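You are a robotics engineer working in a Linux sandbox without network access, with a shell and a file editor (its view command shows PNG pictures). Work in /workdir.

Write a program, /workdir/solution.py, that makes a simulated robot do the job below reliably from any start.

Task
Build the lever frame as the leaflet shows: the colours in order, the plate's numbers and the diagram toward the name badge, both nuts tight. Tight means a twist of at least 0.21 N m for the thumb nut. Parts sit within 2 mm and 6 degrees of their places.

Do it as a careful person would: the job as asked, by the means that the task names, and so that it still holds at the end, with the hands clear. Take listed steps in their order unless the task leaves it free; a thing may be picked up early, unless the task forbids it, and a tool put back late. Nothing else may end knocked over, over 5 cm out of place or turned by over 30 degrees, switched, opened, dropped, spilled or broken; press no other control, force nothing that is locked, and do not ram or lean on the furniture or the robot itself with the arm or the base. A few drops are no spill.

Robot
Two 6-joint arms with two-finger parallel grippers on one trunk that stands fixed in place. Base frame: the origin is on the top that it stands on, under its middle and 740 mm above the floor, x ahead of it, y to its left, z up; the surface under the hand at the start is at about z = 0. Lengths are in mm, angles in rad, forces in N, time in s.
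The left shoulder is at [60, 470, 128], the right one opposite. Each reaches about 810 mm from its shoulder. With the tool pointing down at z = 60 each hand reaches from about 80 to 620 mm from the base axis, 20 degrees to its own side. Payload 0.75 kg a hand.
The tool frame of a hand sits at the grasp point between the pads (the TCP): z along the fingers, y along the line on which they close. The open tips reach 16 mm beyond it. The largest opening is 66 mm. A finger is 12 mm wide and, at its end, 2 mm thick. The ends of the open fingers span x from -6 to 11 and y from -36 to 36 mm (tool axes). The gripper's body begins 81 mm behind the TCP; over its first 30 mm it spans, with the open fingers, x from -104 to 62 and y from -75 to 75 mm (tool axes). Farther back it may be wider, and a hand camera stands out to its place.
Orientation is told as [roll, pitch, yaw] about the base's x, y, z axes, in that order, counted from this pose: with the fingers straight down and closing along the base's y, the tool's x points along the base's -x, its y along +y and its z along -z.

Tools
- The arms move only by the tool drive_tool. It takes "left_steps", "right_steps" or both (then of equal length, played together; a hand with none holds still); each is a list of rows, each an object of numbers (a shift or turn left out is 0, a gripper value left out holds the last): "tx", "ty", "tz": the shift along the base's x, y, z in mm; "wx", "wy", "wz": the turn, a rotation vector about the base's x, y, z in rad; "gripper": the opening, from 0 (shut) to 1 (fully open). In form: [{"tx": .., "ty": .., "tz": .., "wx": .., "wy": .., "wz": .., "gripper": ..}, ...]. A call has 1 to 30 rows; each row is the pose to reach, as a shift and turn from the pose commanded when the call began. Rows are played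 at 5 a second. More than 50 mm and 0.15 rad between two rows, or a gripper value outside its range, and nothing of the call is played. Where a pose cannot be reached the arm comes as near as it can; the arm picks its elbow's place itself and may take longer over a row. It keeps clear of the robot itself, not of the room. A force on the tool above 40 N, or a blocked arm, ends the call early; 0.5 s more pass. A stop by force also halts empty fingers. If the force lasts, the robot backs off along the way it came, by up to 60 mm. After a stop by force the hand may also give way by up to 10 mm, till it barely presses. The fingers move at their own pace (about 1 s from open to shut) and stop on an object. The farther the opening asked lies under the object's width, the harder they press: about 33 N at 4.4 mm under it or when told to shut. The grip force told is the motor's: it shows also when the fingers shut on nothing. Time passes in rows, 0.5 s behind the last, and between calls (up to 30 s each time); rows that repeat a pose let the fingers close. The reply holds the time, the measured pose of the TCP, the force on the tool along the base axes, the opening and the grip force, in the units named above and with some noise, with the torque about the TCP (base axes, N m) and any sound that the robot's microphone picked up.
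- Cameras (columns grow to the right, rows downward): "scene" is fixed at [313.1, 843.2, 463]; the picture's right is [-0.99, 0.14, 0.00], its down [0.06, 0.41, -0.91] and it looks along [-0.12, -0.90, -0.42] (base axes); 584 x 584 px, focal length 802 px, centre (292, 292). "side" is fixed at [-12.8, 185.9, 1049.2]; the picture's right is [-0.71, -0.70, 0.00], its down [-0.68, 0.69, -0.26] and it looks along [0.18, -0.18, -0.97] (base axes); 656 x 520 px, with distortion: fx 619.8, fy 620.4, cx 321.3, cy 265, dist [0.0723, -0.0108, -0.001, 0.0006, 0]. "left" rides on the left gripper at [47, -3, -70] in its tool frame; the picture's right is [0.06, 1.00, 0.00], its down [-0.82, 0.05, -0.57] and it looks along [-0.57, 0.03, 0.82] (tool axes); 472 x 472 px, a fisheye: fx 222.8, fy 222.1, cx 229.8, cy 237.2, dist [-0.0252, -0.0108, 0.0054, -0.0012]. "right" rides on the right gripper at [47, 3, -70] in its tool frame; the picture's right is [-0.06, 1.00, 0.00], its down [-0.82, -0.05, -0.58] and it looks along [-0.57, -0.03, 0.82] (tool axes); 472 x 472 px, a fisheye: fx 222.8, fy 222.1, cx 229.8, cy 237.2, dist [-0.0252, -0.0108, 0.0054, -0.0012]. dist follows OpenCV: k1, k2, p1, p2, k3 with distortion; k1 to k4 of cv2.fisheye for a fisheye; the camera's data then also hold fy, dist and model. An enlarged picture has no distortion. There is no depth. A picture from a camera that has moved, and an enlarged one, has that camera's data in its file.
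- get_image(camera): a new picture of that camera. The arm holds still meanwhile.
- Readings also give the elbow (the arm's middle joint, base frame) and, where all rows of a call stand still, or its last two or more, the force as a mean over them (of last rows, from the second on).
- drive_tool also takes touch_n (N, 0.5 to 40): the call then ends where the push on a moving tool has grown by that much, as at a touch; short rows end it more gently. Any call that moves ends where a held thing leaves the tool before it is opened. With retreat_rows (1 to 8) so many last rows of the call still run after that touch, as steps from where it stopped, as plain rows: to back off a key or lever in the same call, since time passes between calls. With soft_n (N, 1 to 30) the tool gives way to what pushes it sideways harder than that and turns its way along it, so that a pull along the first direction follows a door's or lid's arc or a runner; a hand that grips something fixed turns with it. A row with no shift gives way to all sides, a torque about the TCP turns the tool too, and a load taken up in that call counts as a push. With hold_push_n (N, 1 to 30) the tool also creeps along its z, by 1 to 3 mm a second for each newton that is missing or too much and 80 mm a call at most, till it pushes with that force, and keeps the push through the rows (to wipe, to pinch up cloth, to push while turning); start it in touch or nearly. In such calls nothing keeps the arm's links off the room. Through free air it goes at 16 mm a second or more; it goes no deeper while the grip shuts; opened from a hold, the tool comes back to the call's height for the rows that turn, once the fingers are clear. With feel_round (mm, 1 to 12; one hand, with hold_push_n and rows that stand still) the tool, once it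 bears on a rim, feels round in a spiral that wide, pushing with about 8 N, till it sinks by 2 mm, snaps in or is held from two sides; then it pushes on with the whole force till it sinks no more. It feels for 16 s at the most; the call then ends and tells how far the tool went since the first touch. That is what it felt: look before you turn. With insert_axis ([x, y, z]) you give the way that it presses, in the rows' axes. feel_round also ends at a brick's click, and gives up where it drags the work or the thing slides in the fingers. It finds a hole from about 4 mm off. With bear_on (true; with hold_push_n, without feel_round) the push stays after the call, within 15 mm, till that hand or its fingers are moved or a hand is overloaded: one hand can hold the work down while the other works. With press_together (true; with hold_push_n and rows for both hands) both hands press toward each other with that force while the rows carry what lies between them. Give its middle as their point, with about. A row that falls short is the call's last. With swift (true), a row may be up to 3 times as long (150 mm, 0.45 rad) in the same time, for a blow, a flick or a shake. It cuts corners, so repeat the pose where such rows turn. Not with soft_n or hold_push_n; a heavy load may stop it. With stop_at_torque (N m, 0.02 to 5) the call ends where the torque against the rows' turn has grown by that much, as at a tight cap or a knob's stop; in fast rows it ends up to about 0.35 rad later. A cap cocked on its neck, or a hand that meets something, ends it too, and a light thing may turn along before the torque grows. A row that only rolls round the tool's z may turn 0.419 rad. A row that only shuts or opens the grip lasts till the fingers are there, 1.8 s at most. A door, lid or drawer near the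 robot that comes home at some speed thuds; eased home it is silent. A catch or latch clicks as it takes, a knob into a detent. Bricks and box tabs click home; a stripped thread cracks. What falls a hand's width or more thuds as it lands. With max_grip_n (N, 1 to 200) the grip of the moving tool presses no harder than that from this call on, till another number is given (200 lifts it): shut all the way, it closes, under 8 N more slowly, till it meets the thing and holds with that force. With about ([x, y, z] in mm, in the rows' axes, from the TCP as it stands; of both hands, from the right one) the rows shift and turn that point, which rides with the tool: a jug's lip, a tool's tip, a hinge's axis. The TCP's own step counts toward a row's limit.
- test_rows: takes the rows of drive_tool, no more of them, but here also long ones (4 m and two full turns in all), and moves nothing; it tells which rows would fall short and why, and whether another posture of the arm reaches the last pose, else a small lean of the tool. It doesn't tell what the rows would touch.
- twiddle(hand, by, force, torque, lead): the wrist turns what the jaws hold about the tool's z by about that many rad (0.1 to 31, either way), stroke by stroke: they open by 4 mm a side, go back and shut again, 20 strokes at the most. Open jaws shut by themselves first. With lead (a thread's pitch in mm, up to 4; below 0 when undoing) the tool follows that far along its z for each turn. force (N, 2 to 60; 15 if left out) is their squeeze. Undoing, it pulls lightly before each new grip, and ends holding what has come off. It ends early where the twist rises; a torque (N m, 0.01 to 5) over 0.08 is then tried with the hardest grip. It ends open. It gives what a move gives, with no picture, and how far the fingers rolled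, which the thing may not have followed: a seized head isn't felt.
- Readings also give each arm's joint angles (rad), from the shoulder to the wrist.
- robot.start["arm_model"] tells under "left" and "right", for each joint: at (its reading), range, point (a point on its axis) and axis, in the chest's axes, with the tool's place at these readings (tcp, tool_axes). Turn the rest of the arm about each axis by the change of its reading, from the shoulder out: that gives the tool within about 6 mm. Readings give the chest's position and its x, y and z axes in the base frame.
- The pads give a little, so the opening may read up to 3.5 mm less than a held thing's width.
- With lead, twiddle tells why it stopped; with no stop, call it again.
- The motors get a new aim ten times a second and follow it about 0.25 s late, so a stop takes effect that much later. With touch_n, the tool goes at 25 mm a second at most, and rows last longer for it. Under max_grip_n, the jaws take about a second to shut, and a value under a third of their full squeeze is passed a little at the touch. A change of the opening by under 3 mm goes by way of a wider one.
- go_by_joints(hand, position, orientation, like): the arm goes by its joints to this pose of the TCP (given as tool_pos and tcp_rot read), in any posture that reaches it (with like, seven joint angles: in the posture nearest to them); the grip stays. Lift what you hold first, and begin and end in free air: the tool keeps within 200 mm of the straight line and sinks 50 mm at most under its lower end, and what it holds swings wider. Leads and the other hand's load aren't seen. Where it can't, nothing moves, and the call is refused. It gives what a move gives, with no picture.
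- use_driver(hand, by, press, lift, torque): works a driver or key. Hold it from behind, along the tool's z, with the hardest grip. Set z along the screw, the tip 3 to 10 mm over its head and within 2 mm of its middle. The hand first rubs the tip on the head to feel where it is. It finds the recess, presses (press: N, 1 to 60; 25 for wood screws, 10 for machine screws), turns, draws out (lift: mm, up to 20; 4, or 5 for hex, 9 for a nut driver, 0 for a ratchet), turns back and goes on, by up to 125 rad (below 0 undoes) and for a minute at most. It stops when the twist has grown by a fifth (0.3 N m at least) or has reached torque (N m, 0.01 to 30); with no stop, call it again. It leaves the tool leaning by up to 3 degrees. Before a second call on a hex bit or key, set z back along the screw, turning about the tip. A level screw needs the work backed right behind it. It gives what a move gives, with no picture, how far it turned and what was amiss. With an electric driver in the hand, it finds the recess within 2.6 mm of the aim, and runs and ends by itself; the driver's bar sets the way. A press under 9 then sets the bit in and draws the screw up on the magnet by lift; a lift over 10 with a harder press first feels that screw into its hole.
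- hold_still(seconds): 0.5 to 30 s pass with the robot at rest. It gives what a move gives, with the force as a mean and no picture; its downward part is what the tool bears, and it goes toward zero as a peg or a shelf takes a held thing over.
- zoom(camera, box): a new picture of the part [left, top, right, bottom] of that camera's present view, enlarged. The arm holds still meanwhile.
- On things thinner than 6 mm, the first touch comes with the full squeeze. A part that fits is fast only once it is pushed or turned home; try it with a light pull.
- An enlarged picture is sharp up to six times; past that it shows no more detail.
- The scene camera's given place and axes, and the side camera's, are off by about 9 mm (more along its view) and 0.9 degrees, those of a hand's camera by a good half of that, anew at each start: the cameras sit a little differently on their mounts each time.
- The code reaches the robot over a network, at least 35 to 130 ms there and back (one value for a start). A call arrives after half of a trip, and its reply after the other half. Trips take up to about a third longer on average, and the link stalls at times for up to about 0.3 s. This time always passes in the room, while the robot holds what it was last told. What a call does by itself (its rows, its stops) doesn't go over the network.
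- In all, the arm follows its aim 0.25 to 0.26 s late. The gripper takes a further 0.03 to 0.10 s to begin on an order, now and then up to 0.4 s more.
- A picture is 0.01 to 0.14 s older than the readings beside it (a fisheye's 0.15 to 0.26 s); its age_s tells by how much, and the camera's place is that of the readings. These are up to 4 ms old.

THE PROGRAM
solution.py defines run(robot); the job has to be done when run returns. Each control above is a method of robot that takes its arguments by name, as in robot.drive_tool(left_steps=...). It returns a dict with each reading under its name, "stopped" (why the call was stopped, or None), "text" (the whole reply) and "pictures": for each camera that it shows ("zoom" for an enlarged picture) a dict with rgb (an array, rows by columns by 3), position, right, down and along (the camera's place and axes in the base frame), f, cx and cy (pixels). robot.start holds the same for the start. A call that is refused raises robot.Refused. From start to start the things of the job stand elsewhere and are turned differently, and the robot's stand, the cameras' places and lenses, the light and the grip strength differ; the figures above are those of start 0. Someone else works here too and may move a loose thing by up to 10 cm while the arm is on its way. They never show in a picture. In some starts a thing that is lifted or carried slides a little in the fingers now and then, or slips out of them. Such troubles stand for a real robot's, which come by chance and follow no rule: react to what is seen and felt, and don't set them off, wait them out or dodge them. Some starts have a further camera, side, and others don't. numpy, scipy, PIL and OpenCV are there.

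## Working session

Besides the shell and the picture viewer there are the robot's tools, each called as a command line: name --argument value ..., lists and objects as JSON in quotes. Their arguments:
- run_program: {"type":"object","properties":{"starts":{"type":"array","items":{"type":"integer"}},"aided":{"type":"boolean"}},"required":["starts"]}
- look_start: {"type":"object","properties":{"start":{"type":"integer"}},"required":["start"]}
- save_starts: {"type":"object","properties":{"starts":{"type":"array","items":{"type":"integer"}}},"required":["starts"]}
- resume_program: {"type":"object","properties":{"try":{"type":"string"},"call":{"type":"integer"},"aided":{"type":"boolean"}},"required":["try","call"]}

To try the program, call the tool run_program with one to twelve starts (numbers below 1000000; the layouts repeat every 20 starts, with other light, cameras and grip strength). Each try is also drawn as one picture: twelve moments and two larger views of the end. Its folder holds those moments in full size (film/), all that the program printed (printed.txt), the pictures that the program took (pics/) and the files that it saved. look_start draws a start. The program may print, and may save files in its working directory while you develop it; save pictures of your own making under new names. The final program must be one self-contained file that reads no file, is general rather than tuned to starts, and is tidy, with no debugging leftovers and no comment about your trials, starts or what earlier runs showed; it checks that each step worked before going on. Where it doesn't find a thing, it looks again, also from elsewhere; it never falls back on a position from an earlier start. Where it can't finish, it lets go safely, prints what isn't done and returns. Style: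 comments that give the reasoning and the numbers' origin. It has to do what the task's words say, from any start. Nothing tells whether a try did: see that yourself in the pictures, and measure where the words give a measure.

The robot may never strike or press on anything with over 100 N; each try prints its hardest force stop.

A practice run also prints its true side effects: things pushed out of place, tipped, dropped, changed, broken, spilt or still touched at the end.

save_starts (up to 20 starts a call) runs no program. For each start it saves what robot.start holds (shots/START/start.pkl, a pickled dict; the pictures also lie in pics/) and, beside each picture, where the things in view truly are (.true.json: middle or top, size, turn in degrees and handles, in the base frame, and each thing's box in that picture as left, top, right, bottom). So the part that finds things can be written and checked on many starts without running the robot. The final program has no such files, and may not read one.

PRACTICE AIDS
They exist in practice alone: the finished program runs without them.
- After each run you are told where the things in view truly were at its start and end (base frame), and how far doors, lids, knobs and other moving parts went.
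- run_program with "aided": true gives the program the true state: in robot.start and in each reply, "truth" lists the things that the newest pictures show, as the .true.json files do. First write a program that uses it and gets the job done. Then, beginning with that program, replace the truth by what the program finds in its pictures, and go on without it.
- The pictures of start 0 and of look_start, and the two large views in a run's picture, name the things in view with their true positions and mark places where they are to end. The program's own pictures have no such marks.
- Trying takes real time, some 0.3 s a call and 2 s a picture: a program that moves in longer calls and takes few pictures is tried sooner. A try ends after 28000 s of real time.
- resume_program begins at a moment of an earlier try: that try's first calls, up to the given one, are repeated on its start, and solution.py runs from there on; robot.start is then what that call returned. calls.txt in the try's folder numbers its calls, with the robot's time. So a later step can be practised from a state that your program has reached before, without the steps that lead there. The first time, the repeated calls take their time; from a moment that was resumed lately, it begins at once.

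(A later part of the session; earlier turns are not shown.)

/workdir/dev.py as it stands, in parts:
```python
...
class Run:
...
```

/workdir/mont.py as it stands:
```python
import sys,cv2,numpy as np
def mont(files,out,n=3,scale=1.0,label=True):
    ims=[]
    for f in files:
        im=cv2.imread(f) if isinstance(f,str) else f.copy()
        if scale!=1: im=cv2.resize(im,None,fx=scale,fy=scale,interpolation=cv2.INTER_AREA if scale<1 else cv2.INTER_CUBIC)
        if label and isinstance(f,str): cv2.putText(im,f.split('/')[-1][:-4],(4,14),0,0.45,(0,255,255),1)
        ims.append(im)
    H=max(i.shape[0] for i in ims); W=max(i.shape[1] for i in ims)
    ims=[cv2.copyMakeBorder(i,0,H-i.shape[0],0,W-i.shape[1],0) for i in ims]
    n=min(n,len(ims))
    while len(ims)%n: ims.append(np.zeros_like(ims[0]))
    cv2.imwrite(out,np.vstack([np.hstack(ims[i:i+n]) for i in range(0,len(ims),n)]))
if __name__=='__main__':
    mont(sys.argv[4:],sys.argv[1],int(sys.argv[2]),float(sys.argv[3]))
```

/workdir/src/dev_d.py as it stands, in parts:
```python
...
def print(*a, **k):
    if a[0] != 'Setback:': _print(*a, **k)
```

run_program --starts '[12,13,14,15,16,17,18,19,20,21,22,23]' --aided true

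```text
start 12: the program ran to its end; ended at 1942 s after 1253 calls; force stops 1, the hardest at 40 N; side effects: none; picture: runs/033_start12/film.png
truly, at the start (base frame, mm): lever frame base middle [292.0, 59.0, 36.0], turned -76.0 degrees; yellow signal lever middle [323.0, 330.0, 67.0], turned -90.0 degrees; red signal lever middle [237.0, 386.0, 67.0], turned -90.0 degrees; blue signal lever middle [323.0, 274.0, 67.0], turned -90.0 degrees; black signal lever middle [237.0, 330.0, 67.0], turned -90.0 degrees; brown signal lever middle [323.0, 386.0, 67.0], turned -90.0 degrees; white signal lever middle [237.0, 274.0, 67.0], turned -90.0 degrees; slotted plate middle [282.0, -286.0, 21.0], turned -93.0 degrees; spacer pillar middle [209.0, -167.0, 23.0], turned -93.0 degrees; spacer pillar middle [206.0, -217.0, 23.0], turned -93.0 degrees; track diagram middle [372.0, -291.0, 60.0], turned -93.0 degrees; thumb nut middle [203.0, -322.0, 13.0], turned 87.0 degrees; thumb nut middle [199.0, -387.0, 13.0], turned 87.0 degrees; lever frame leaflet middle [516.0, 36.0, 133.0], turned -93.0 degrees; fittings board middle [287.0, -287.0, 10.0], turned -93.0 degrees; lever board middle [280.0, 330.0, 7.0], turned -90.0 degrees
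truly, at the end (base frame, mm): lever frame base middle [291.0, 58.0, 36.0], turned -76.0 degrees; yellow signal lever middle [255.0, 126.0, 79.0], turned -76.0 degrees; red signal lever middle [263.0, 97.0, 79.0], turned -76.0 degrees; blue signal lever middle [270.0, 68.0, 79.0], turned -76.0 degrees; black signal lever middle [278.0, 39.0, 79.0], turned -76.0 degrees; brown signal lever middle [285.0, 10.0, 79.0], turned -76.0 degrees; white signal lever middle [292.0, -19.0, 79.0], turned -76.0 degrees; slotted plate middle [274.0, 53.0, 55.0], turned -76.0 degrees; spacer pillar middle [244.0, 172.0, 35.0], turned 132.0 degrees; spacer pillar middle [303.0, -64.0, 35.0], turned 16.0 degrees; track diagram middle [302.0, 48.0, 71.0], turned -77.0 degrees; thumb nut middle [244.0, 172.0, 72.0], turned -8.0 degrees; thumb nut middle [304.0, -65.0, 72.0], turned 173.0 degrees; fittings board middle [287.0, -286.0, 10.0], turned -93.0 degrees; lever board middle [279.0, 330.0, 7.0], turned -90.0 degrees; lever frame leaflet middle [517.0, 36.0, 133.0], turned -93.0 degrees
recovered the yellow lever dropped 79 s, call 108
recovered the blue lever dropped 80 s, call 202
recovered the black lever dropped 62 s, call 248
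recovered the white lever dropped 86 s, call 346
recovered the right pillar dropped 95 s, call 460
recovered the plate dropped 240 s, call 605
recovered the left nut dropped 101 s, call 675
recovered the right nut dropped 79 s, call 737
Traceback (most recent call last):
  File "solution.py", line 2286, in play
    _play(self, aims, grip, squeeze)
    ~~~~~^^^^^^^^^^^^^^^^^^^^^^^^^^^
  File "solution.py", line 889, in play
    reply = self.robot.drive_tool(**{self.side + "_steps": rows}, **options)
  File "solution.py", line 2157, in call
    if time.time() - T0[0] > CAP[0]: raise RuntimeError('real-time cap')
                                     ^^^^^^^^^^^^^^^^^^^^^^^^^^^^^^^^^^^
RuntimeError: real-time cap
calls 1253 time 1942.1 real 3001

start 13: the program ran to its end; ended at 1629 s after 991 calls; force stops 2, the hardest at 42 N; side effects: none; picture: runs/033_start13/film.png
truly, at the start (base frame, mm): lever frame base middle [287.0, 35.0, 36.0], turned -91.0 degrees; yellow signal lever middle [313.0, 336.0, 67.0], turned -86.0 degrees; red signal lever middle [224.0, 386.0, 67.0], turned -86.0 degrees; blue signal lever middle [317.0, 280.0, 67.0], turned -86.0 degrees; black signal lever middle [228.0, 330.0, 67.0], turned -86.0 degrees; brown signal lever middle [310.0, 392.0, 67.0], turned -86.0 degrees; white signal lever middle [232.0, 275.0, 67.0], turned -86.0 degrees; slotted plate middle [283.0, -287.0, 21.0], turned -90.0 degrees; spacer pillar middle [204.0, -171.0, 23.0], turned -90.0 degrees; spacer pillar middle [203.0, -221.0, 23.0], turned -90.0 degrees; track diagram middle [373.0, -287.0, 60.0], turned -90.0 degrees; thumb nut middle [205.0, -326.0, 13.0], turned 90.0 degrees; thumb nut middle [205.0, -391.0, 13.0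], turned 90.0 degrees; fittings board middle [287.0, -287.0, 10.0], turned -90.0 degrees; lever frame leaflet middle [500.0, 47.0, 133.0], turned -90.0 degrees; lever board middle [271.0, 333.0, 7.0], turned -86.0 degrees
truly, at the end (base frame, mm): lever frame base middle [292.0, 33.0, 36.0], turned -93.0 degrees; yellow signal lever middle [277.0, 109.0, 79.0], turned -92.0 degrees; red signal lever middle [317.0, 78.0, 40.0], turned -92.0 degrees; blue signal lever middle [274.0, 49.0, 79.0], turned -93.0 degrees; black signal lever middle [273.0, 19.0, 79.0], turned -93.0 degrees; brown signal lever middle [271.0, -11.0, 79.0], turned -93.0 degrees; white signal lever middle [270.0, -41.0, 79.0], turned -93.0 degrees; slotted plate middle [273.0, 33.0, 62.0], turned -92.0 degrees; spacer pillar middle [279.0, 155.0, 35.0], turned 83.0 degrees; spacer pillar middle [268.0, -88.0, 35.0], turned -4.0 degrees; track diagram middle [171.0, 34.0, 5.0], turned -91.0 degrees; thumb nut middle [205.0, -326.0, 13.0], turned 90.0 degrees; thumb nut middle [205.0, -391.0, 13.0], turned 90.0 degrees; fittings board middle [287.0, -287.0, 10.0], turned -90.0 degrees; lever board middle [270.0, 333.0, 7.0], turned -86.0 degrees; lever frame leaflet middle [501.0, 47.0, 133.0], turned -90.0 degrees
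recovered the yellow lever dropped 77 s, call 110
recovered the left pillar dropped 126 s, call 315
FAILED the plate dropped 798 s, call 768
FAILED the diagram dropped 334 s, call 986
calls 991 time 1629.3 real 2852

start 14: the program ran to its end; ended at 1226 s after 861 calls; force stops 8, the hardest at 52 N; side effects: none; picture: runs/033_start14/film.png
truly, at the start (base frame, mm): lever frame base middle [286.0, 59.0, 36.0], turned -82.0 degrees; yellow signal lever middle [307.0, 343.0, 67.0], turned -80.0 degrees; red signal lever middle [212.0, 384.0, 67.0], turned -80.0 degrees; blue signal lever middle [316.0, 288.0, 67.0], turned -80.0 degrees; black signal lever middle [222.0, 329.0, 67.0], turned -80.0 degrees; brown signal lever middle [297.0, 399.0, 67.0], turned -80.0 degrees; white signal lever middle [231.0, 273.0, 67.0], turned -80.0 degrees; slotted plate middle [275.0, -291.0, 21.0], turned -90.0 degrees; spacer pillar middle [196.0, -176.0, 23.0], turned -90.0 degrees; spacer pillar middle [195.0, -226.0, 23.0], turned -90.0 degrees; track diagram middle [365.0, -291.0, 60.0], turned -90.0 degrees; thumb nut middle [198.0, -331.0, 13.0], turned 90.0 degrees; thumb nut middle [198.0, -396.0, 13.0], turned 90.0 degrees; lever frame leaflet middle [491.0, 44.0, 133.0], turned -90.0 degrees; fittings board middle [280.0, -291.0, 10.0], turned -90.0 degrees; lever board middle [264.0, 336.0, 7.0], turned -80.0 degrees
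truly, at the end (base frame, mm): lever frame base middle [286.0, 59.0, 36.0], turned -82.0 degrees; yellow signal lever middle [335.0, 150.0, 34.0], turned -87.0 degrees; red signal lever middle [262.0, 101.0, 79.0], turned -82.0 degrees; blue signal lever middle [266.0, 71.0, 79.0], turned -82.0 degrees; black signal lever middle [270.0, 41.0, 79.0], turned -82.0 degrees; brown signal lever middle [274.0, 12.0, 79.0], turned -82.0 degrees; white signal lever middle [278.0, -18.0, 79.0], turned -82.0 degrees; slotted plate middle [232.0, -218.0, 16.0], turned -87.0 degrees; spacer pillar middle [252.0, 177.0, 35.0], turned -105.0 degrees; spacer pillar middle [285.0, -64.0, 35.0], turned 25.0 degrees; track diagram middle [332.0, 65.0, 72.0], turned -82.0 degrees; thumb nut middle [199.0, -330.0, 13.0], turned 90.0 degrees; thumb nut middle [198.0, -395.0, 13.0], turned 90.0 degrees; fittings board middle [281.0, -290.0, 10.0], turned -90.0 degrees; lever board middle [264.0, 336.0, 7.0], turned -80.0 degrees; lever frame leaflet middle [492.0, 44.0, 133.0], turned -90.0 degrees
FAILED the yellow lever dropped 330 s, call 298
recovered the red lever dropped 93 s, call 374
recovered the blue lever dropped 82 s, call 440
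FAILED the plate dropped 180 s, call 711
recovered the diagram dropped 225 s, call 855
calls 861 time 1226.2 real 1702

start 15: the program ran to its end; ended at 997 s after 687 calls; force stops 8, the hardest at 48 N; side effects: none; picture: runs/033_start15/film.png
truly, at the start (base frame, mm): lever frame base middle [261.0, 46.0, 36.0], turned -99.0 degrees; yellow signal lever middle [323.0, 330.0, 67.0], turned -90.0 degrees; red signal lever middle [237.0, 386.0, 67.0], turned -90.0 degrees; blue signal lever middle [323.0, 274.0, 67.0], turned -90.0 degrees; black signal lever middle [237.0, 330.0, 67.0], turned -90.0 degrees; brown signal lever middle [323.0, 386.0, 67.0], turned -90.0 degrees; white signal lever middle [237.0, 274.0, 67.0], turned -90.0 degrees; slotted plate middle [285.0, -285.0, 21.0], turned -90.0 degrees; spacer pillar middle [205.0, -170.0, 23.0], turned -90.0 degrees; spacer pillar middle [205.0, -220.0, 23.0], turned -90.0 degrees; track diagram middle [375.0, -285.0, 60.0], turned -90.0 degrees; thumb nut middle [208.0, -325.0, 13.0], turned 90.0 degrees; thumb nut middle [208.0, -390.0, 13.0], turned 90.0 degrees; lever frame leaflet middle [500.0, 51.0, 133.0], turned -90.0 degrees; fittings board middle [290.0, -285.0, 10.0], turned -90.0 degrees; lever board middle [280.0, 330.0, 7.0], turned -90.0 degrees
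truly, at the end (base frame, mm): lever frame base middle [261.0, 46.0, 36.0], turned -99.0 degrees; yellow signal lever middle [255.0, 123.0, 79.0], turned -99.0 degrees; red signal lever middle [250.0, 93.0, 79.0], turned -99.0 degrees; blue signal lever middle [246.0, 64.0, 79.0], turned -99.0 degrees; black signal lever middle [241.0, 34.0, 79.0], turned -99.0 degrees; brown signal lever middle [236.0, 4.0, 79.0], turned -99.0 degrees; white signal lever middle [63.0, -145.0, 9.0], turned -76.0 degrees; slotted plate middle [152.0, -63.0, 3.0], turned -93.0 degrees; spacer pillar middle [262.0, 169.0, 35.0], turned 119.0 degrees; spacer pillar middle [225.0, -72.0, 35.0], turned -36.0 degrees; track diagram middle [305.0, 39.0, 72.0], turned -99.0 degrees; thumb nut middle [208.0, -324.0, 13.0], turned 90.0 degrees; thumb nut middle [208.0, -390.0, 13.0], turned 90.0 degrees; lever board middle [280.0, 330.0, 7.0], turned -90.0 degrees; fittings board middle [290.0, -285.0, 10.0], turned -90.0 degrees; lever frame leaflet middle [500.0, 51.0, 133.0], turned -90.0 degrees
recovered the blue lever dropped 61 s, call 147
recovered the brown lever dropped 117 s, call 239
recovered the white lever dropped 118 s, call 321
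recovered the right pillar dropped 221 s, call 513
FAILED the plate dropped 208 s, call 656
calls 687 time 997.4 real 1347

start 16: the program ran to its end; ended at 845 s after 522 calls; force stops 1, the hardest at 43 N; side effects: none; picture: runs/033_start16/film.png
truly, at the start (base frame, mm): lever frame base middle [286.0, 68.0, 36.0], turned -85.0 degrees; yellow signal lever middle [317.0, 326.0, 67.0], turned -95.0 degrees; red signal lever middle [236.0, 389.0, 67.0], turned -95.0 degrees; blue signal lever middle [312.0, 270.0, 67.0], turned -95.0 degrees; black signal lever middle [231.0, 333.0, 67.0], turned -95.0 degrees; brown signal lever middle [321.0, 382.0, 67.0], turned -95.0 degrees; white signal lever middle [227.0, 277.0, 67.0], turned -95.0 degrees; slotted plate middle [285.0, -277.0, 21.0], turned -89.0 degrees; spacer pillar middle [202.0, -164.0, 23.0], turned -89.0 degrees; spacer pillar middle [203.0, -214.0, 23.0], turned -89.0 degrees; track diagram middle [375.0, -275.0, 60.0], turned -89.0 degrees; thumb nut middle [209.0, -319.0, 13.0], turned 91.0 degrees; thumb nut middle [210.0, -384.0, 13.0], turned 91.0 degrees; lever frame leaflet middle [493.0, 63.0, 133.0], turned -89.0 degrees; lever board middle [274.0, 330.0, 7.0], turned -95.0 degrees; fittings board middle [290.0, -277.0, 10.0], turned -89.0 degrees
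truly, at the end (base frame, mm): lever frame base middle [286.0, 68.0, 36.0], turned -85.0 degrees; yellow signal lever middle [261.0, 141.0, 79.0], turned -85.0 degrees; red signal lever middle [264.0, 111.0, 79.0], turned -85.0 degrees; blue signal lever middle [266.0, 82.0, 79.0], turned -85.0 degrees; black signal lever middle [269.0, 52.0, 79.0], turned -85.0 degrees; brown signal lever middle [272.0, 22.0, 79.0], turned -85.0 degrees; white signal lever middle [275.0, -8.0, 79.0], turned -85.0 degrees; slotted plate middle [154.0, -41.0, 6.0], turned 90.0 degrees; spacer pillar middle [256.0, 188.0, 35.0], turned 120.0 degrees; spacer pillar middle [278.0, -55.0, 35.0], turned 29.0 degrees; track diagram middle [329.0, 72.0, 72.0], turned -85.0 degrees; thumb nut middle [209.0, -319.0, 13.0], turned 91.0 degrees; thumb nut middle [210.0, -384.0, 13.0], turned 91.0 degrees; fittings board middle [290.0, -277.0, 10.0], turned -89.0 degrees; lever board middle [274.0, 330.0, 7.0], turned -95.0 degrees; lever frame leaflet middle [493.0, 62.0, 133.0], turned -89.0 degrees
recovered the blue lever dropped 110 s, call 177
recovered the left pillar dropped 108 s, call 328
FAILED the plate dropped 250 s, call 449
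recovered the diagram dropped 92 s, call 516
calls 522 time 845.3 real 1252

start 17: the program ran to its end; ended at 864 s after 604 calls; force stops 0; side effects: none; picture: runs/033_start17/film.png
truly, at the start (base frame, mm): lever frame base middle [275.0, 68.0, 36.0], turned -84.0 degrees; yellow signal lever middle [323.0, 330.0, 67.0], turned -90.0 degrees; red signal lever middle [237.0, 386.0, 67.0], turned -90.0 degrees; blue signal lever middle [323.0, 274.0, 67.0], turned -90.0 degrees; black signal lever middle [237.0, 330.0, 67.0], turned -90.0 degrees; brown signal lever middle [323.0, 386.0, 67.0], turned -90.0 degrees; white signal lever middle [237.0, 274.0, 67.0], turned -90.0 degrees; slotted plate middle [276.0, -288.0, 21.0], turned -90.0 degrees; spacer pillar middle [195.0, -173.0, 23.0], turned -90.0 degrees; spacer pillar middle [195.0, -223.0, 23.0], turned -90.0 degrees; track diagram middle [366.0, -287.0, 60.0], turned -90.0 degrees; thumb nut middle [199.0, -328.0, 13.0], turned 90.0 degrees; thumb nut middle [199.0, -393.0, 13.0], turned 90.0 degrees; lever frame leaflet middle [489.0, 49.0, 133.0], turned -90.0 degrees; lever board middle [280.0, 330.0, 7.0], turned -90.0 degrees; fittings board middle [280.0, -288.0, 10.0], turned -90.0 degrees
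truly, at the end (base frame, mm): lever frame base middle [274.0, 68.0, 36.0], turned -84.0 degrees; yellow signal lever middle [249.0, 141.0, 79.0], turned -84.0 degrees; red signal lever middle [252.0, 111.0, 79.0], turned -84.0 degrees; blue signal lever middle [255.0, 81.0, 79.0], turned -84.0 degrees; black signal lever middle [258.0, 51.0, 79.0], turned -84.0 degrees; brown signal lever middle [261.0, 22.0, 79.0], turned -84.0 degrees; white signal lever middle [264.0, -8.0, 79.0], turned -84.0 degrees; slotted plate middle [257.0, 66.0, 55.0], turned -84.0 degrees; spacer pillar middle [244.0, 187.0, 35.0], turned -152.0 degrees; spacer pillar middle [269.0, -55.0, 35.0], turned 22.0 degrees; track diagram middle [318.0, 73.0, 72.0], turned -84.0 degrees; thumb nut middle [244.0, 188.0, 72.0], turned -17.0 degrees; thumb nut middle [269.0, -55.0, 72.0], turned 162.0 degrees; fittings board middle [280.0, -288.0, 10.0], turned -90.0 degrees; lever board middle [280.0, 330.0, 7.0], turned -90.0 degrees; lever frame leaflet middle [489.0, 48.0, 133.0], turned -90.0 degrees
recovered the red lever dropped 129 s, call 167
recovered the brown lever dropped 88 s, call 260
recovered the plate dropped 181 s, call 503
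calls 604 time 864.0 real 1224

start 18: the program ran to its end; ended at 1824 s after 1160 calls; force stops 5, the hardest at 50 N; side effects: none; picture: runs/033_start18/film.png
truly, at the start (base frame, mm): lever frame base middle [290.0, 57.0, 36.0], turned -98.0 degrees; yellow signal lever middle [313.0, 328.0, 67.0], turned -92.0 degrees; red signal lever middle [228.0, 386.0, 67.0], turned -92.0 degrees; blue signal lever middle [311.0, 272.0, 67.0], turned -92.0 degrees; black signal lever middle [227.0, 330.0, 67.0], turned -92.0 degrees; brown signal lever middle [314.0, 384.0, 67.0], turned -92.0 degrees; white signal lever middle [225.0, 274.0, 67.0], turned -92.0 degrees; slotted plate middle [284.0, -287.0, 21.0], turned -91.0 degrees; spacer pillar middle [206.0, -171.0, 23.0], turned -91.0 degrees; spacer pillar middle [205.0, -221.0, 23.0], turned -91.0 degrees; track diagram middle [374.0, -289.0, 60.0], turned -91.0 degrees; thumb nut middle [206.0, -326.0, 13.0], turned 89.0 degrees; thumb nut middle [204.0, -391.0, 13.0], turned 89.0 degrees; lever frame leaflet middle [505.0, 44.0, 133.0], turned -91.0 degrees; fittings board middle [288.0, -287.0, 10.0], turned -91.0 degrees; lever board middle [270.0, 329.0, 7.0], turned -92.0 degrees
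truly, at the end (base frame, mm): lever frame base middle [290.0, 57.0, 36.0], turned -98.0 degrees; yellow signal lever middle [283.0, 133.0, 79.0], turned -98.0 degrees; red signal lever middle [370.0, 133.0, 41.0], turned 168.0 degrees; blue signal lever middle [275.0, 74.0, 79.0], turned -98.0 degrees; black signal lever middle [271.0, 44.0, 79.0], turned -98.0 degrees; brown signal lever middle [267.0, 14.0, 79.0], turned -98.0 degrees; white signal lever middle [263.0, -15.0, 79.0], turned -98.0 degrees; slotted plate middle [273.0, 59.0, 55.0], turned -97.0 degrees; spacer pillar middle [289.0, 179.0, 35.0], turned -2.0 degrees; spacer pillar middle [256.0, -62.0, 35.0], turned -30.0 degrees; track diagram middle [244.0, 26.0, 71.0], turned -97.0 degrees; thumb nut middle [206.0, -326.0, 13.0], turned 89.0 degrees; thumb nut middle [204.0, -391.0, 13.0], turned 89.0 degrees; fittings board middle [288.0, -287.0, 10.0], turned -91.0 degrees; lever board middle [269.0, 330.0, 7.0], turned -92.0 degrees; lever frame leaflet middle [514.0, 43.0, 133.0], turned -92.0 degrees
recovered the yellow lever dropped 80 s, call 108
FAILED the red lever dropped 375 s, call 370
recovered the brown lever dropped 164 s, call 531
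FAILED the plate dropped 679 s, call 1014
Traceback (most recent call last):
  File "solution.py", line 2185, in look
    v = _look(self, points)
  File "solution.py", line 982, in look
    picture = self.robot.zoom(camera=self.side, box=box)["pictures"]["zoom"]
              ~~~~~~~~~~~~~~~^^^^^^^^^^^^^^^^^^^^^^^^^^^
  File "solution.py", line 2157, in call
    if time.time() - T0[0] > CAP[0]: raise RuntimeError('real-time cap')
                                     ^^^^^^^^^^^^^^^^^^^^^^^^^^^^^^^^^^^
RuntimeError: real-time cap
calls 1160 time 1824.0 real 3002

start 19: the program ran to its end; ended at 1228 s after 869 calls; force stops 0; side effects: none; picture: runs/033_start19/film.png
truly, at the start (base frame, mm): lever frame base middle [294.0, 43.0, 36.0], turned -98.0 degrees; yellow signal lever middle [315.0, 345.0, 67.0], turned -81.0 degrees; red signal lever middle [222.0, 387.0, 67.0], turned -81.0 degrees; blue signal lever middle [324.0, 289.0, 67.0], turned -81.0 degrees; black signal lever middle [230.0, 331.0, 67.0], turned -81.0 degrees; brown signal lever middle [307.0, 400.0, 67.0], turned -81.0 degrees; white signal lever middle [239.0, 276.0, 67.0], turned -81.0 degrees; slotted plate middle [287.0, -281.0, 21.0], turned -88.0 degrees; spacer pillar middle [204.0, -169.0, 23.0], turned -88.0 degrees; spacer pillar middle [206.0, -219.0, 23.0], turned -88.0 degrees; track diagram middle [377.0, -279.0, 60.0], turned -88.0 degrees; thumb nut middle [211.0, -323.0, 13.0], turned 92.0 degrees; thumb nut middle [213.0, -388.0, 13.0], turned 92.0 degrees; lever frame leaflet middle [493.0, 60.0, 133.0], turned -88.0 degrees; fittings board middle [292.0, -281.0, 10.0], turned -88.0 degrees; lever board middle [273.0, 338.0, 7.0], turned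 -81.0 degrees
truly, at the end (base frame, mm): lever frame base middle [293.0, 42.0, 36.0], turned -98.0 degrees; yellow signal lever middle [285.0, 119.0, 79.0], turned -98.0 degrees; red signal lever middle [282.0, 89.0, 79.0], turned -98.0 degrees; blue signal lever middle [277.0, 59.0, 79.0], turned -98.0 degrees; black signal lever middle [273.0, 30.0, 79.0], turned -98.0 degrees; brown signal lever middle [269.0, 0.0, 79.0], turned -98.0 degrees; white signal lever middle [265.0, -30.0, 79.0], turned -98.0 degrees; slotted plate middle [275.0, 45.0, 55.0], turned -98.0 degrees; spacer pillar middle [292.0, 165.0, 35.0], turned 106.0 degrees; spacer pillar middle [259.0, -77.0, 35.0], turned 105.0 degrees; track diagram middle [337.0, 36.0, 72.0], turned -97.0 degrees; thumb nut middle [292.0, 165.0, 72.0], turned -120.0 degrees; thumb nut middle [259.0, -76.0, 72.0], turned -165.0 degrees; fittings board middle [292.0, -281.0, 10.0], turned -88.0 degrees; lever board middle [273.0, 338.0, 7.0], turned -81.0 degrees; lever frame leaflet middle [493.0, 60.0, 133.0], turned -88.0 degrees
recovered the brown lever dropped 50 s, call 167
recovered the left pillar dropped 114 s, call 281
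recovered the right pillar dropped 209 s, call 432
recovered the plate dropped 242 s, call 613
recovered the left nut dropped 250 s, call 774
recovered the diagram dropped 93 s, call 863
calls 869 time 1228.5 real 1856

start 20: the program ran to its end; ended at 1462 s after 884 calls; force stops 0; side effects: none; picture: runs/033_start20/film.png
truly, at the start (base frame, mm): lever frame base middle [268.0, 33.0, 36.0], turned -85.0 degrees; yellow signal lever middle [305.0, 340.0, 67.0], turned -68.0 degrees; red signal lever middle [204.0, 360.0, 67.0], turned -68.0 degrees; blue signal lever middle [326.0, 289.0, 67.0], turned -68.0 degrees; black signal lever middle [225.0, 308.0, 67.0], turned -68.0 degrees; brown signal lever middle [284.0, 392.0, 67.0], turned -68.0 degrees; white signal lever middle [246.0, 256.0, 67.0], turned -68.0 degrees; slotted plate middle [285.0, -285.0, 21.0], turned -90.0 degrees; spacer pillar middle [205.0, -170.0, 23.0], turned -90.0 degrees; spacer pillar middle [205.0, -220.0, 23.0], turned -90.0 degrees; track diagram middle [375.0, -285.0, 60.0], turned -90.0 degrees; thumb nut middle [208.0, -325.0, 13.0], turned 90.0 degrees; thumb nut middle [208.0, -390.0, 13.0], turned 90.0 degrees; lever frame leaflet middle [500.0, 50.0, 133.0], turned -90.0 degrees; fittings board middle [290.0, -285.0, 10.0], turned -90.0 degrees; lever board middle [265.0, 324.0, 7.0], turned -68.0 degrees
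truly, at the end (base frame, mm): lever frame base middle [268.0, 33.0, 36.0], turned -85.0 degrees; yellow signal lever middle [243.0, 106.0, 79.0], turned -85.0 degrees; red signal lever middle [246.0, 76.0, 79.0], turned -85.0 degrees; blue signal lever middle [249.0, 46.0, 79.0], turned -84.0 degrees; black signal lever middle [252.0, 17.0, 79.0], turned -84.0 degrees; brown signal lever middle [255.0, -14.0, 79.0], turned -85.0 degrees; white signal lever middle [258.0, -43.0, 79.0], turned -85.0 degrees; slotted plate middle [206.0, -267.0, 23.0], turned -90.0 degrees; spacer pillar middle [239.0, 153.0, 35.0], turned -62.0 degrees; spacer pillar middle [262.0, -89.0, 35.0], turned -16.0 degrees; track diagram middle [350.0, -169.0, 60.0], turned -89.0 degrees; thumb nut middle [208.0, -325.0, 13.0], turned 90.0 degrees; thumb nut middle [208.0, -390.0, 13.0], turned 90.0 degrees; lever board middle [265.0, 324.0, 7.0], turned -68.0 degrees; fittings board middle [290.0, -285.0, 10.0], turned -90.0 degrees; lever frame leaflet middle [500.0, 50.0, 133.0], turned -90.0 degrees
recovered the brown lever dropped 88 s, call 192
recovered the white lever dropped 243 s, call 358
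recovered the left pillar dropped 139 s, call 453
recovered the right pillar dropped 86 s, call 518
FAILED the plate dropped 365 s, call 705
FAILED the diagram dropped 337 s, call 879
calls 884 time 1461.8 real 2285

start 21: the program ran to its end; ended at 1077 s after 750 calls; force stops 0; side effects: none; picture: runs/033_start21/film.png
truly, at the start (base frame, mm): lever frame base middle [297.0, 57.0, 36.0], turned -77.0 degrees; yellow signal lever middle [307.0, 337.0, 67.0], turned -83.0 degrees; red signal lever middle [215.0, 383.0, 67.0], turned -83.0 degrees; blue signal lever middle [313.0, 281.0, 67.0], turned -83.0 degrees; black signal lever middle [221.0, 327.0, 67.0], turned -83.0 degrees; brown signal lever middle [300.0, 393.0, 67.0], turned -83.0 degrees; white signal lever middle [228.0, 271.0, 67.0], turned -83.0 degrees; slotted plate middle [285.0, -285.0, 21.0], turned -90.0 degrees; spacer pillar middle [205.0, -170.0, 23.0], turned -90.0 degrees; spacer pillar middle [205.0, -220.0, 23.0], turned -90.0 degrees; track diagram middle [375.0, -285.0, 60.0], turned -90.0 degrees; thumb nut middle [208.0, -325.0, 13.0], turned 90.0 degrees; thumb nut middle [208.0, -390.0, 13.0], turned 90.0 degrees; lever frame leaflet middle [500.0, 51.0, 133.0], turned -90.0 degrees; fittings board middle [290.0, -285.0, 10.0], turned -90.0 degrees; lever board middle [264.0, 332.0, 7.0], turned -83.0 degrees
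truly, at the end (base frame, mm): lever frame base middle [296.0, 55.0, 36.0], turned -77.0 degrees; yellow signal lever middle [261.0, 124.0, 79.0], turned -77.0 degrees; red signal lever middle [268.0, 94.0, 79.0], turned -76.0 degrees; blue signal lever middle [275.0, 65.0, 79.0], turned -77.0 degrees; black signal lever middle [282.0, 36.0, 79.0], turned -77.0 degrees; brown signal lever middle [289.0, 7.0, 79.0], turned -77.0 degrees; white signal lever middle [295.0, -23.0, 79.0], turned -77.0 degrees; slotted plate middle [279.0, 51.0, 55.0], turned -77.0 degrees; spacer pillar middle [250.0, 169.0, 35.0], turned -166.0 degrees; spacer pillar middle [306.0, -69.0, 35.0], turned 32.0 degrees; track diagram middle [338.0, 65.0, 72.0], turned -76.0 degrees; thumb nut middle [250.0, 169.0, 72.0], turned -101.0 degrees; thumb nut middle [307.0, -68.0, 72.0], turned 170.0 degrees; fittings board middle [290.0, -285.0, 10.0], turned -90.0 degrees; lever board middle [264.0, 332.0, 7.0], turned -83.0 degrees; lever frame leaflet middle [500.0, 51.0, 133.0], turned -90.0 degrees
recovered the yellow lever dropped 324 s, call 267
recovered the blue lever dropped 25 s, call 313
recovered the brown lever dropped 147 s, call 422
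recovered the plate dropped 188 s, call 643
recovered the left nut dropped 74 s, call 692
calls 750 time 1077.3 real 1502

start 22: the program ran to its end; ended at 1597 s after 984 calls; force stops 0; side effects: none; picture: runs/033_start22/film.png
truly, at the start (base frame, mm): lever frame base middle [269.0, 44.0, 36.0], turned -75.0 degrees; yellow signal lever middle [323.0, 330.0, 67.0], turned -90.0 degrees; red signal lever middle [237.0, 386.0, 67.0], turned -90.0 degrees; blue signal lever middle [323.0, 274.0, 67.0], turned -90.0 degrees; black signal lever middle [237.0, 330.0, 67.0], turned -90.0 degrees; brown signal lever middle [323.0, 386.0, 67.0], turned -90.0 degrees; white signal lever middle [237.0, 274.0, 67.0], turned -90.0 degrees; slotted plate middle [285.0, -285.0, 21.0], turned -90.0 degrees; spacer pillar middle [205.0, -170.0, 23.0], turned -90.0 degrees; spacer pillar middle [205.0, -220.0, 23.0], turned -90.0 degrees; track diagram middle [375.0, -285.0, 60.0], turned -90.0 degrees; thumb nut middle [208.0, -325.0, 13.0], turned 90.0 degrees; thumb nut middle [208.0, -390.0, 13.0], turned 90.0 degrees; lever frame leaflet middle [500.0, 51.0, 133.0], turned -90.0 degrees; lever board middle [280.0, 330.0, 7.0], turned -90.0 degrees; fittings board middle [290.0, -285.0, 10.0], turned -90.0 degrees
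truly, at the end (base frame, mm): lever frame base middle [269.0, 44.0, 36.0], turned -75.0 degrees; yellow signal lever middle [233.0, 112.0, 79.0], turned -75.0 degrees; red signal lever middle [240.0, 82.0, 79.0], turned -75.0 degrees; blue signal lever middle [248.0, 53.0, 79.0], turned -75.0 degrees; black signal lever middle [255.0, 24.0, 79.0], turned -75.0 degrees; brown signal lever middle [263.0, -5.0, 79.0], turned -75.0 degrees; white signal lever middle [270.0, -34.0, 79.0], turned -75.0 degrees; slotted plate middle [252.0, 40.0, 55.0], turned -76.0 degrees; spacer pillar middle [221.0, 157.0, 35.0], turned -143.0 degrees; spacer pillar middle [283.0, -79.0, 35.0], turned -8.0 degrees; track diagram middle [312.0, 54.0, 72.0], turned -75.0 degrees; thumb nut middle [252.0, 118.0, 65.0], turned -163.0 degrees; thumb nut middle [232.0, -329.0, 13.0], turned 91.0 degrees; lever board middle [280.0, 330.0, 7.0], turned -90.0 degrees; fittings board middle [290.0, -285.0, 10.0], turned -90.0 degrees; lever frame leaflet middle [500.0, 51.0, 133.0], turned -90.0 degrees
recovered the red lever dropped 83 s, call 131
recovered the left pillar dropped 119 s, call 310
recovered the right pillar dropped 97 s, call 380
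recovered the plate dropped 183 s, call 499
FAILED the left nut dropped 470 s, call 751
FAILED the right nut  337 s, call 944
calls 984 time 1597.2 real 2573

start 23: the program ran to its end; ended at 1057 s after 737 calls; force stops 1, the hardest at 40 N; side effects: none; picture: runs/033_start23/film.png
truly, at the start (base frame, mm): lever frame base middle [271.0, 60.0, 36.0], turned -98.0 degrees; yellow signal lever middle [324.0, 330.0, 67.0], turned -91.0 degrees; red signal lever middle [240.0, 388.0, 67.0], turned -91.0 degrees; blue signal lever middle [323.0, 274.0, 67.0], turned -91.0 degrees; black signal lever middle [238.0, 332.0, 67.0], turned -91.0 degrees; brown signal lever middle [326.0, 386.0, 67.0], turned -91.0 degrees; white signal lever middle [237.0, 276.0, 67.0], turned -91.0 degrees; slotted plate middle [281.0, -290.0, 21.0], turned -90.0 degrees; spacer pillar middle [202.0, -174.0, 23.0], turned -90.0 degrees; spacer pillar middle [201.0, -224.0, 23.0], turned -90.0 degrees; track diagram middle [371.0, -290.0, 60.0], turned -90.0 degrees; thumb nut middle [204.0, -329.0, 13.0], turned 90.0 degrees; thumb nut middle [204.0, -394.0, 13.0], turned 90.0 degrees; lever frame leaflet middle [497.0, 45.0, 133.0], turned -90.0 degrees; fittings board middle [286.0, -290.0, 10.0], turned -90.0 degrees; lever board middle [281.0, 331.0, 7.0], turned -91.0 degrees
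truly, at the end (base frame, mm): lever frame base middle [271.0, 60.0, 36.0], turned -98.0 degrees; yellow signal lever middle [263.0, 137.0, 79.0], turned -98.0 degrees; red signal lever middle [259.0, 107.0, 79.0], turned -98.0 degrees; blue signal lever middle [255.0, 77.0, 79.0], turned -98.0 degrees; black signal lever middle [252.0, 47.0, 79.0], turned -98.0 degrees; brown signal lever middle [247.0, 18.0, 79.0], turned -98.0 degrees; white signal lever middle [243.0, -12.0, 79.0], turned -98.0 degrees; slotted plate middle [253.0, 63.0, 55.0], turned -98.0 degrees; spacer pillar middle [270.0, 183.0, 35.0], turned 43.0 degrees; spacer pillar middle [237.0, -59.0, 35.0], turned -21.0 degrees; track diagram middle [315.0, 54.0, 72.0], turned -98.0 degrees; thumb nut middle [270.0, 183.0, 72.0], turned 14.0 degrees; thumb nut middle [237.0, -58.0, 72.0], turned -120.0 degrees; lever board middle [281.0, 331.0, 7.0], turned -91.0 degrees; fittings board middle [286.0, -289.0, 10.0], turned -90.0 degrees; lever frame leaflet middle [497.0, 45.0, 133.0], turned -90.0 degrees
recovered the red lever dropped 81 s, call 131
recovered the blue lever dropped 194 s, call 276
recovered the white lever dropped 138 s, call 422
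recovered the plate dropped 187 s, call 598
recovered the right nut dropped 87 s, call 702
calls 737 time 1057.2 real 1534
```

```bash
cd /workdir; cat lg.sh; for s in 13 15; do echo == $s; grep -h "STEP\|DROP\|TROUBLE\|FORCED\|FLIP" runs/033_start$s/say.txt | cut -c1-230 | sed 's/thought.*true/true/; s/, .base.*//' ; done
```

```text
#!/bin/bash
# lg.sh RUN from to : log lines between these calls
f=runs/$1/say.txt; [ -f $f ] || f=runs/$1/printed.txt
awk -v a=$2 -v b=$3 '/^\[[0-9]+ /{n=substr($1,2)+0; if(n>=a&&n<=b) print}' $f | sed 's/(the readings are from after the stop)//; s/; the commanded pose is now the measured one//; s/array//' | cut -c1-${W:-200}
== 13
[51 53s] STEP set_lever yellow lever
[60 70s] DROP yellow lever [328. 338. 19. 5. -1. -91.]
[61 71s] TROUBLE fake slip ('true', [([314.0, 335.0, 67.0], -86.0, 0)]
[77 93s] TROUBLE the left arm: stopped in row 2 (left hand): the force on the tool passed its limit at 42 N (the readings are from after the stop); the commanded pose is now the measured one ('thought', array([277., 107., 44., -1.
[94 111s] TROUBLE the left arm: stopped in row 2 (left hand): the force on the tool passed its limit at 40 N (the readings are from after the stop); the commanded pose is now the measured one ('thought', array([279., 106., 42., -1
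[110 130s] STEP set_lever red lever
[137 169s] STEP set_lever blue lever
[159 202s] STEP set_lever black lever
[179 234s] STEP set_lever brown lever
[204 277s] STEP set_lever white lever
[228 311s] STEP set_pillar pillar
[244 335s] DROP pillar [ 213. -169. 52. 3. -2. -127.]
[245 336s] TROUBLE fake slip ('true', [([203.0, -171.0, 23.0], -97.0, 0), ([203.0, -221.0, 23.0], -90.0, 0)]
[315 437s] STEP set_pillar pillar
[364 523s] FLIP True
[364 523s] STEP set_plate plate
[482 710s] TROUBLE the right arm cannot reach [272. -13. 133.] ('true', [([272.0, 34.0, 112.0], -92.0, 5), ([264.0, 35.0, 70.0], -89.0, 34)]
[525 805s] TROUBLE the left hand's load has turned or slipped ('true', [([275.0, 36.0, 87.0], -94.0, 58), ([274.0, 37.0, 76.0], -95.0, 49)]
[576 894s] TROUBLE the plate catches on a stud ('true', [([270.0, 36.0, 62.0], -91.0, 3)]
[612 971s] TROUBLE the plate catches on a stud ('true', [([273.0, 34.0, 67.0], -92.0, 3)]
[648 1045s] TROUBLE the plate catches on a stud ('true', [([275.0, 33.0, 67.0], -92.0, 3)]
[683 1118s] TROUBLE the plate catches on a stud ('true', [([274.0, 35.0, 68.0], -92.0, 4), ([273.0, 34.0, 62.0], -93.0, 3)]
[719 1192s] TROUBLE the plate catches on a stud ('true', [([274.0, 35.0, 69.0], -92.0, 5), ([275.0, 35.0, 67.0], -92.0, 3)]
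[768 1278s] TROUBLE the plate catches on a stud ('true', [([273.0, 33.0, 62.0], -92.0, 3)]
[772 1288s] STEP set_diagram diagram
[822 1352s] TROUBLE the right arm cannot reach [348. 20. 138.] ('true', [([341.0, 35.0, 93.0], -93.0, 13)]
[841 1395s] DROP diagram [269. 37. 174. 1. 0. -92.]
[842 1396s] TROUBLE fake slip ('true', [([171.0, 34.0, 5.0], -91.0, 92)]
[881 1465s] TROUBLE the diagram lies where no hand can get at it ('true', [([171.0, 34.0, 5.0], -91.0, 92)]
[902 1498s] TROUBLE the diagram lies where no hand can get at it ('true', [([171.0, 34.0, 5.0], -91.0, 92)]
[923 1531s] TROUBLE the diagram lies where no hand can get at it ('true', [([171.0, 34.0, 5.0], -91.0, 92)]
[944 1560s] TROUBLE the diagram lies where no hand can get at it ('true', [([171.0, 34.0, 5.0], -91.0, 92)]
[965 1592s] TROUBLE the diagram lies where no hand can get at it ('true', [([171.0, 34.0, 5.0], -91.0, 92)]
[986 1622s] TROUBLE the diagram lies where no hand can get at it ('true', [([171.0, 34.0, 5.0], -91.0, 92)]
== 15
[51 51s] STEP set_lever yellow lever
[73 84s] STEP set_lever red lever
[98 120s] STEP set_lever blue lever
[107 133s] DROP blue lever [327. 269. 41. -1. -2. -88.]
[108 134s] TROUBLE fake slip ('true', [([323.0, 274.0, 67.0], -92.0, 0)]
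[147 182s] STEP set_lever black lever
[168 214s] STEP set_lever brown lever
[181 244s] DROP brown lever [305. 320. 104. -2. -1. -91.]
[182 245s] TROUBLE fake slip ('true', [([328.0, 420.0, 14.0], 90.0, 100)]
[239 331s] FORCED right arm
[239 331s] STEP set_lever white lever
[270 377s] DROP white lever [157. 18. 49. 3. 4. -37.]
[271 378s] TROUBLE fake slip ('true', [([171.0, 10.0, 61.0], -33.0, 0)]
[321 449s] STEP set_pillar pillar
[364 518s] STEP set_pillar pillar
[375 537s] DROP pillar [ 213. -118. 78. 1. 4. -72.]
[376 538s] TROUBLE fake slip ('true', [([262.0, 169.0, 35.0], 119.0, 0), ([196.0, -117.0, 8.0], 180.0, 90)]
[408 578s] TROUBLE the right arm: stopped in row 2 (right hand): the force on the tool passed its limit at 40 N (the readings are from after the stop); the commanded pose is now the measured one ('thought', array([ 194., -102., 10
[428 608s] TROUBLE the right arm: stopped in row 1 (right hand): the force on the tool passed its limit at 40 N (the readings are from after the stop); the commanded pose is now the measured one ('thought', array([ 194., -102., 9.
[513 738s] STEP set_plate plate
[524 755s] TROUBLE the right arm: stopped in row 17 (right hand): the held thing left the tool; the commanded pose is now the measured one ('true', [([284.0, -283.0, 46.0], -90.
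[556 804s] TROUBLE the right arm: stopped in row 2 (right hand): the force on the tool passed its limit at 48 N (the readings are from after the stop); the commanded pose is now the measured one ('thought', array([150., -22., 16.,
[569 822s] TROUBLE the right arm: stopped in row 2 (right hand): the force on the tool passed its limit at 40 N (the readings are from after the stop); the commanded pose is now the measured one ('thought', array([150., -23., 16.,
[584 842s] TROUBLE the right arm: stopped in row 1 (right hand): the force on the tool passed its limit at 40 N (the readings are from after the stop); the commanded pose is now the measured one ('thought', array([150., -23., 16.,
[596 858s] TROUBLE the right arm: stopped in row 2 (right hand): the force on the tool passed its limit at 45 N (the readings are from after the stop); the commanded pose is now the measured one ('thought', array([151., -23., 16.,
[607 874s] TROUBLE the right arm: stopped in row 2 (right hand): the force on the tool passed its limit at 42 N (the readings are from after the stop); the commanded pose is now the measured one ('thought', array([151., -23., 15.,
[625 902s] DROP plate [134. -24. 193. 124. 129. 7.]
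[628 906s] TROUBLE fake slip ('true', [([152.0, -63.0, 3.0], -93.0, 180)]
[656 947s] TROUBLE the right arm: stopped in row 2 (right hand): the force on the tool passed its limit at 40 N (the readings are from after the stop); the commanded pose is now the measured one ('thought', array([ 150., -66., 6.,
[660 957s] STEP set_diagram diagram
```

```bash
cd /workdir && cat > tr.py <<'E'
"""tr.py RUN word [from to]: how a thing truly moved"""
from dev import *
r=Run(sys.argv[1]); last={}
a,b=(int(sys.argv[3]),int(sys.argv[4])) if len(sys.argv)>3 else (0,1e9); seen=[]
for n,tr in r.truth:
    if a<=n<=b:
        now=[t for t in tr if sys.argv[2] in t['name']]
        for t in now:
            k=(*t['centre'],t['tilt'])
            if not any(np.abs(np.subtract(k,o)).max()<2.5 for o in seen[-4:]): print(n,t['name'],t['centre'],t['yaw'],t['tilt']); seen.append(k)
E
python3 tr.py 033_start13 red; python3 tr.py 033_start15 white; W=170 ./lg.sh 033_start13 110 137;  W=170 ./lg.sh 033_start15 271 322 | grep -v "spot\|examine"
```

```text
0 red signal lever [224.0, 386.0, 67.0] -86.0 0
118 red signal lever [224.0, 387.0, 83.0] -86.0 1
119 red signal lever [224.0, 388.0, 98.0] -86.0 1
122 red signal lever [272.0, 73.0, 114.0] -91.0 4
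123 red signal lever [271.0, 84.0, 102.0] -92.0 6
126 red signal lever [271.0, 85.0, 96.0] -92.0 6
127 red signal lever [268.0, 84.0, 94.0] -92.0 5
131 red signal lever [271.0, 81.0, 81.0] -91.0 1
412 red signal lever [285.0, 80.0, 82.0] -91.0 18
447 red signal lever [289.0, 80.0, 82.0] -91.0 22
481 red signal lever [311.0, 80.0, 71.0] -91.0 53
513 red signal lever [311.0, 80.0, 69.0] -91.0 56
523 red signal lever [311.0, 80.0, 40.0] -91.0 90
608 red signal lever [315.0, 77.0, 40.0] -92.0 90
790 red signal lever [318.0, 77.0, 39.0] -92.0 92
0 white signal lever [237.0, 274.0, 67.0] -90.0 0
247 white signal lever [238.0, 273.0, 80.0] -90.0 1
248 white signal lever [237.0, 274.0, 98.0] -90.0 0
249 white signal lever [166.0, 14.0, 100.0] -29.0 0
251 white signal lever [166.0, 16.0, 72.0] -30.0 0
252 white signal lever [167.0, 15.0, 68.0] -30.0 1
253 white signal lever [168.0, 15.0, 63.0] -29.0 0
267 white signal lever [169.0, 16.0, 79.0] -29.0 0
268 white signal lever [168.0, 15.0, 93.0] -29.0 0
269 white signal lever [171.0, 10.0, 61.0] -33.0 0
305 white signal lever [172.0, 12.0, 76.0] -33.0 0
306 white signal lever [170.0, 11.0, 93.0] -33.0 0
307 white signal lever [228.0, -34.0, 115.0] -99.0 3
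308 white signal lever [228.0, -20.0, 103.0] -99.0 6
311 white signal lever [231.0, -21.0, 96.0] -99.0 6
314 white signal lever [231.0, -25.0, 79.0] -99.0 1
523 white signal lever [63.0, -145.0, 9.0] -76.0 90
[110 130s]  base 0.86 606 [-0.3 0.3 0.4 0.1 -0. -0. ]
[110 130s] CONFIRM yellow lever 0.88 [ 0.3 0.4 -0.8 0.2 0. -0.1] -0.7
[110 130s] STEP set_lever red lever
[113 134s] check red lever 0.86 [ 0.1 -1.1 -0.1 0.1 0.2 -0.2]
[117 140s] gap 4.9 [ 0.6 0.4 -0.4 0.1 0.1 0.2]
[124 154s] sight red lever 0.84 [ 0. 0.3 -0.4 0.4 -0.3 -0.2] 4.9
[125 154s]  base 0.8 402 [ 0.4 -0.5 -0.1 -0.1 -0.1 -0. ]
[132 165s] sight red lever 0.91 [ 0.3 -1.1 0.3 -1. -0.2 0.1] 4.9
[133 165s]  base 0.81 317 [ 0.2 -0.2 -0.3 -0. -0. -0.1]
[133 165s] SEAT red lever [-0.2 -0.8 2.8 -0.8 -0.5 0.1]
[137 169s]  base 0.82 447 [-0.2 0.3 0.6 0.1 -0. -0. ]
[137 169s] CONFIRM red lever 0.91 [ 0.1 -0.2 -0.4 0.1 0.1 0. ] -0.3
[137 169s] STEP set_lever blue lever
[271 378s] checkpoint trouble270
[271 378s] TROUBLE fake slip ('thought', ([160., -6., 44., 1., -1., -59.]), 'true', [([171.0, 10.0, 61.0], -33.0, 0)], 'base', [([261.0, 46.0, 36.0], -99.0, 0)])
[278 388s] check pillar 0.8 [ 2.4 1. -1.1 0.2 -0.1 0. ]
[279 388s] check plate 0.84 [ 0.2 -1.3 -0.1 0. -0. 0.2]
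[280 388s] check pillar 0.77 [ 2.3 0.4 -1.3 0.1 -0.2 0. ]
[281 388s] check diagram 0.0 [0. 0. 0. 0. 0. 0.]
[297 414s] FOUND white lever [168.3 8.6 -0.2 0. 0. -33.7]
[300 423s] check white lever 0.86 [ 0.5 -0.3 0. -0.1 0.3 0.6]
[304 428s] gap 4.8 [-0.8 0.3 0.1 -0. 0. -0.1]
[309 436s] sight white lever 0.86 [-0.4 -0.2 0.9 0.1 -0. -0. ] 4.8
[310 436s]  base 0.71 240 [ 0. 0.5 -0.1 -0.1 -0.1 0.3]
[315 444s] sight white lever 0.91 [ 0.6 1.3 0.2 1. -0.4 -0. ] 4.8
[316 444s]  base 0.72 206 [ 0.1 -0.1 -0.2 0. 0.2 0.1]
[316 444s] SEAT white lever [-0.1 0.9 1. 1.2 -0.5 -0.1]
[320 447s]  base 0.78 320 [ 0.2 -0.5 0.4 -0. -0.1 -0.1]
[320 447s] CONFIRM white lever 0.84 [-0.1 -0.1 -0.6 -0.4 0.1 -0.4] -0.5
[321 449s] checkpoint lever
[321 449s] STEP set_pillar pillar
```

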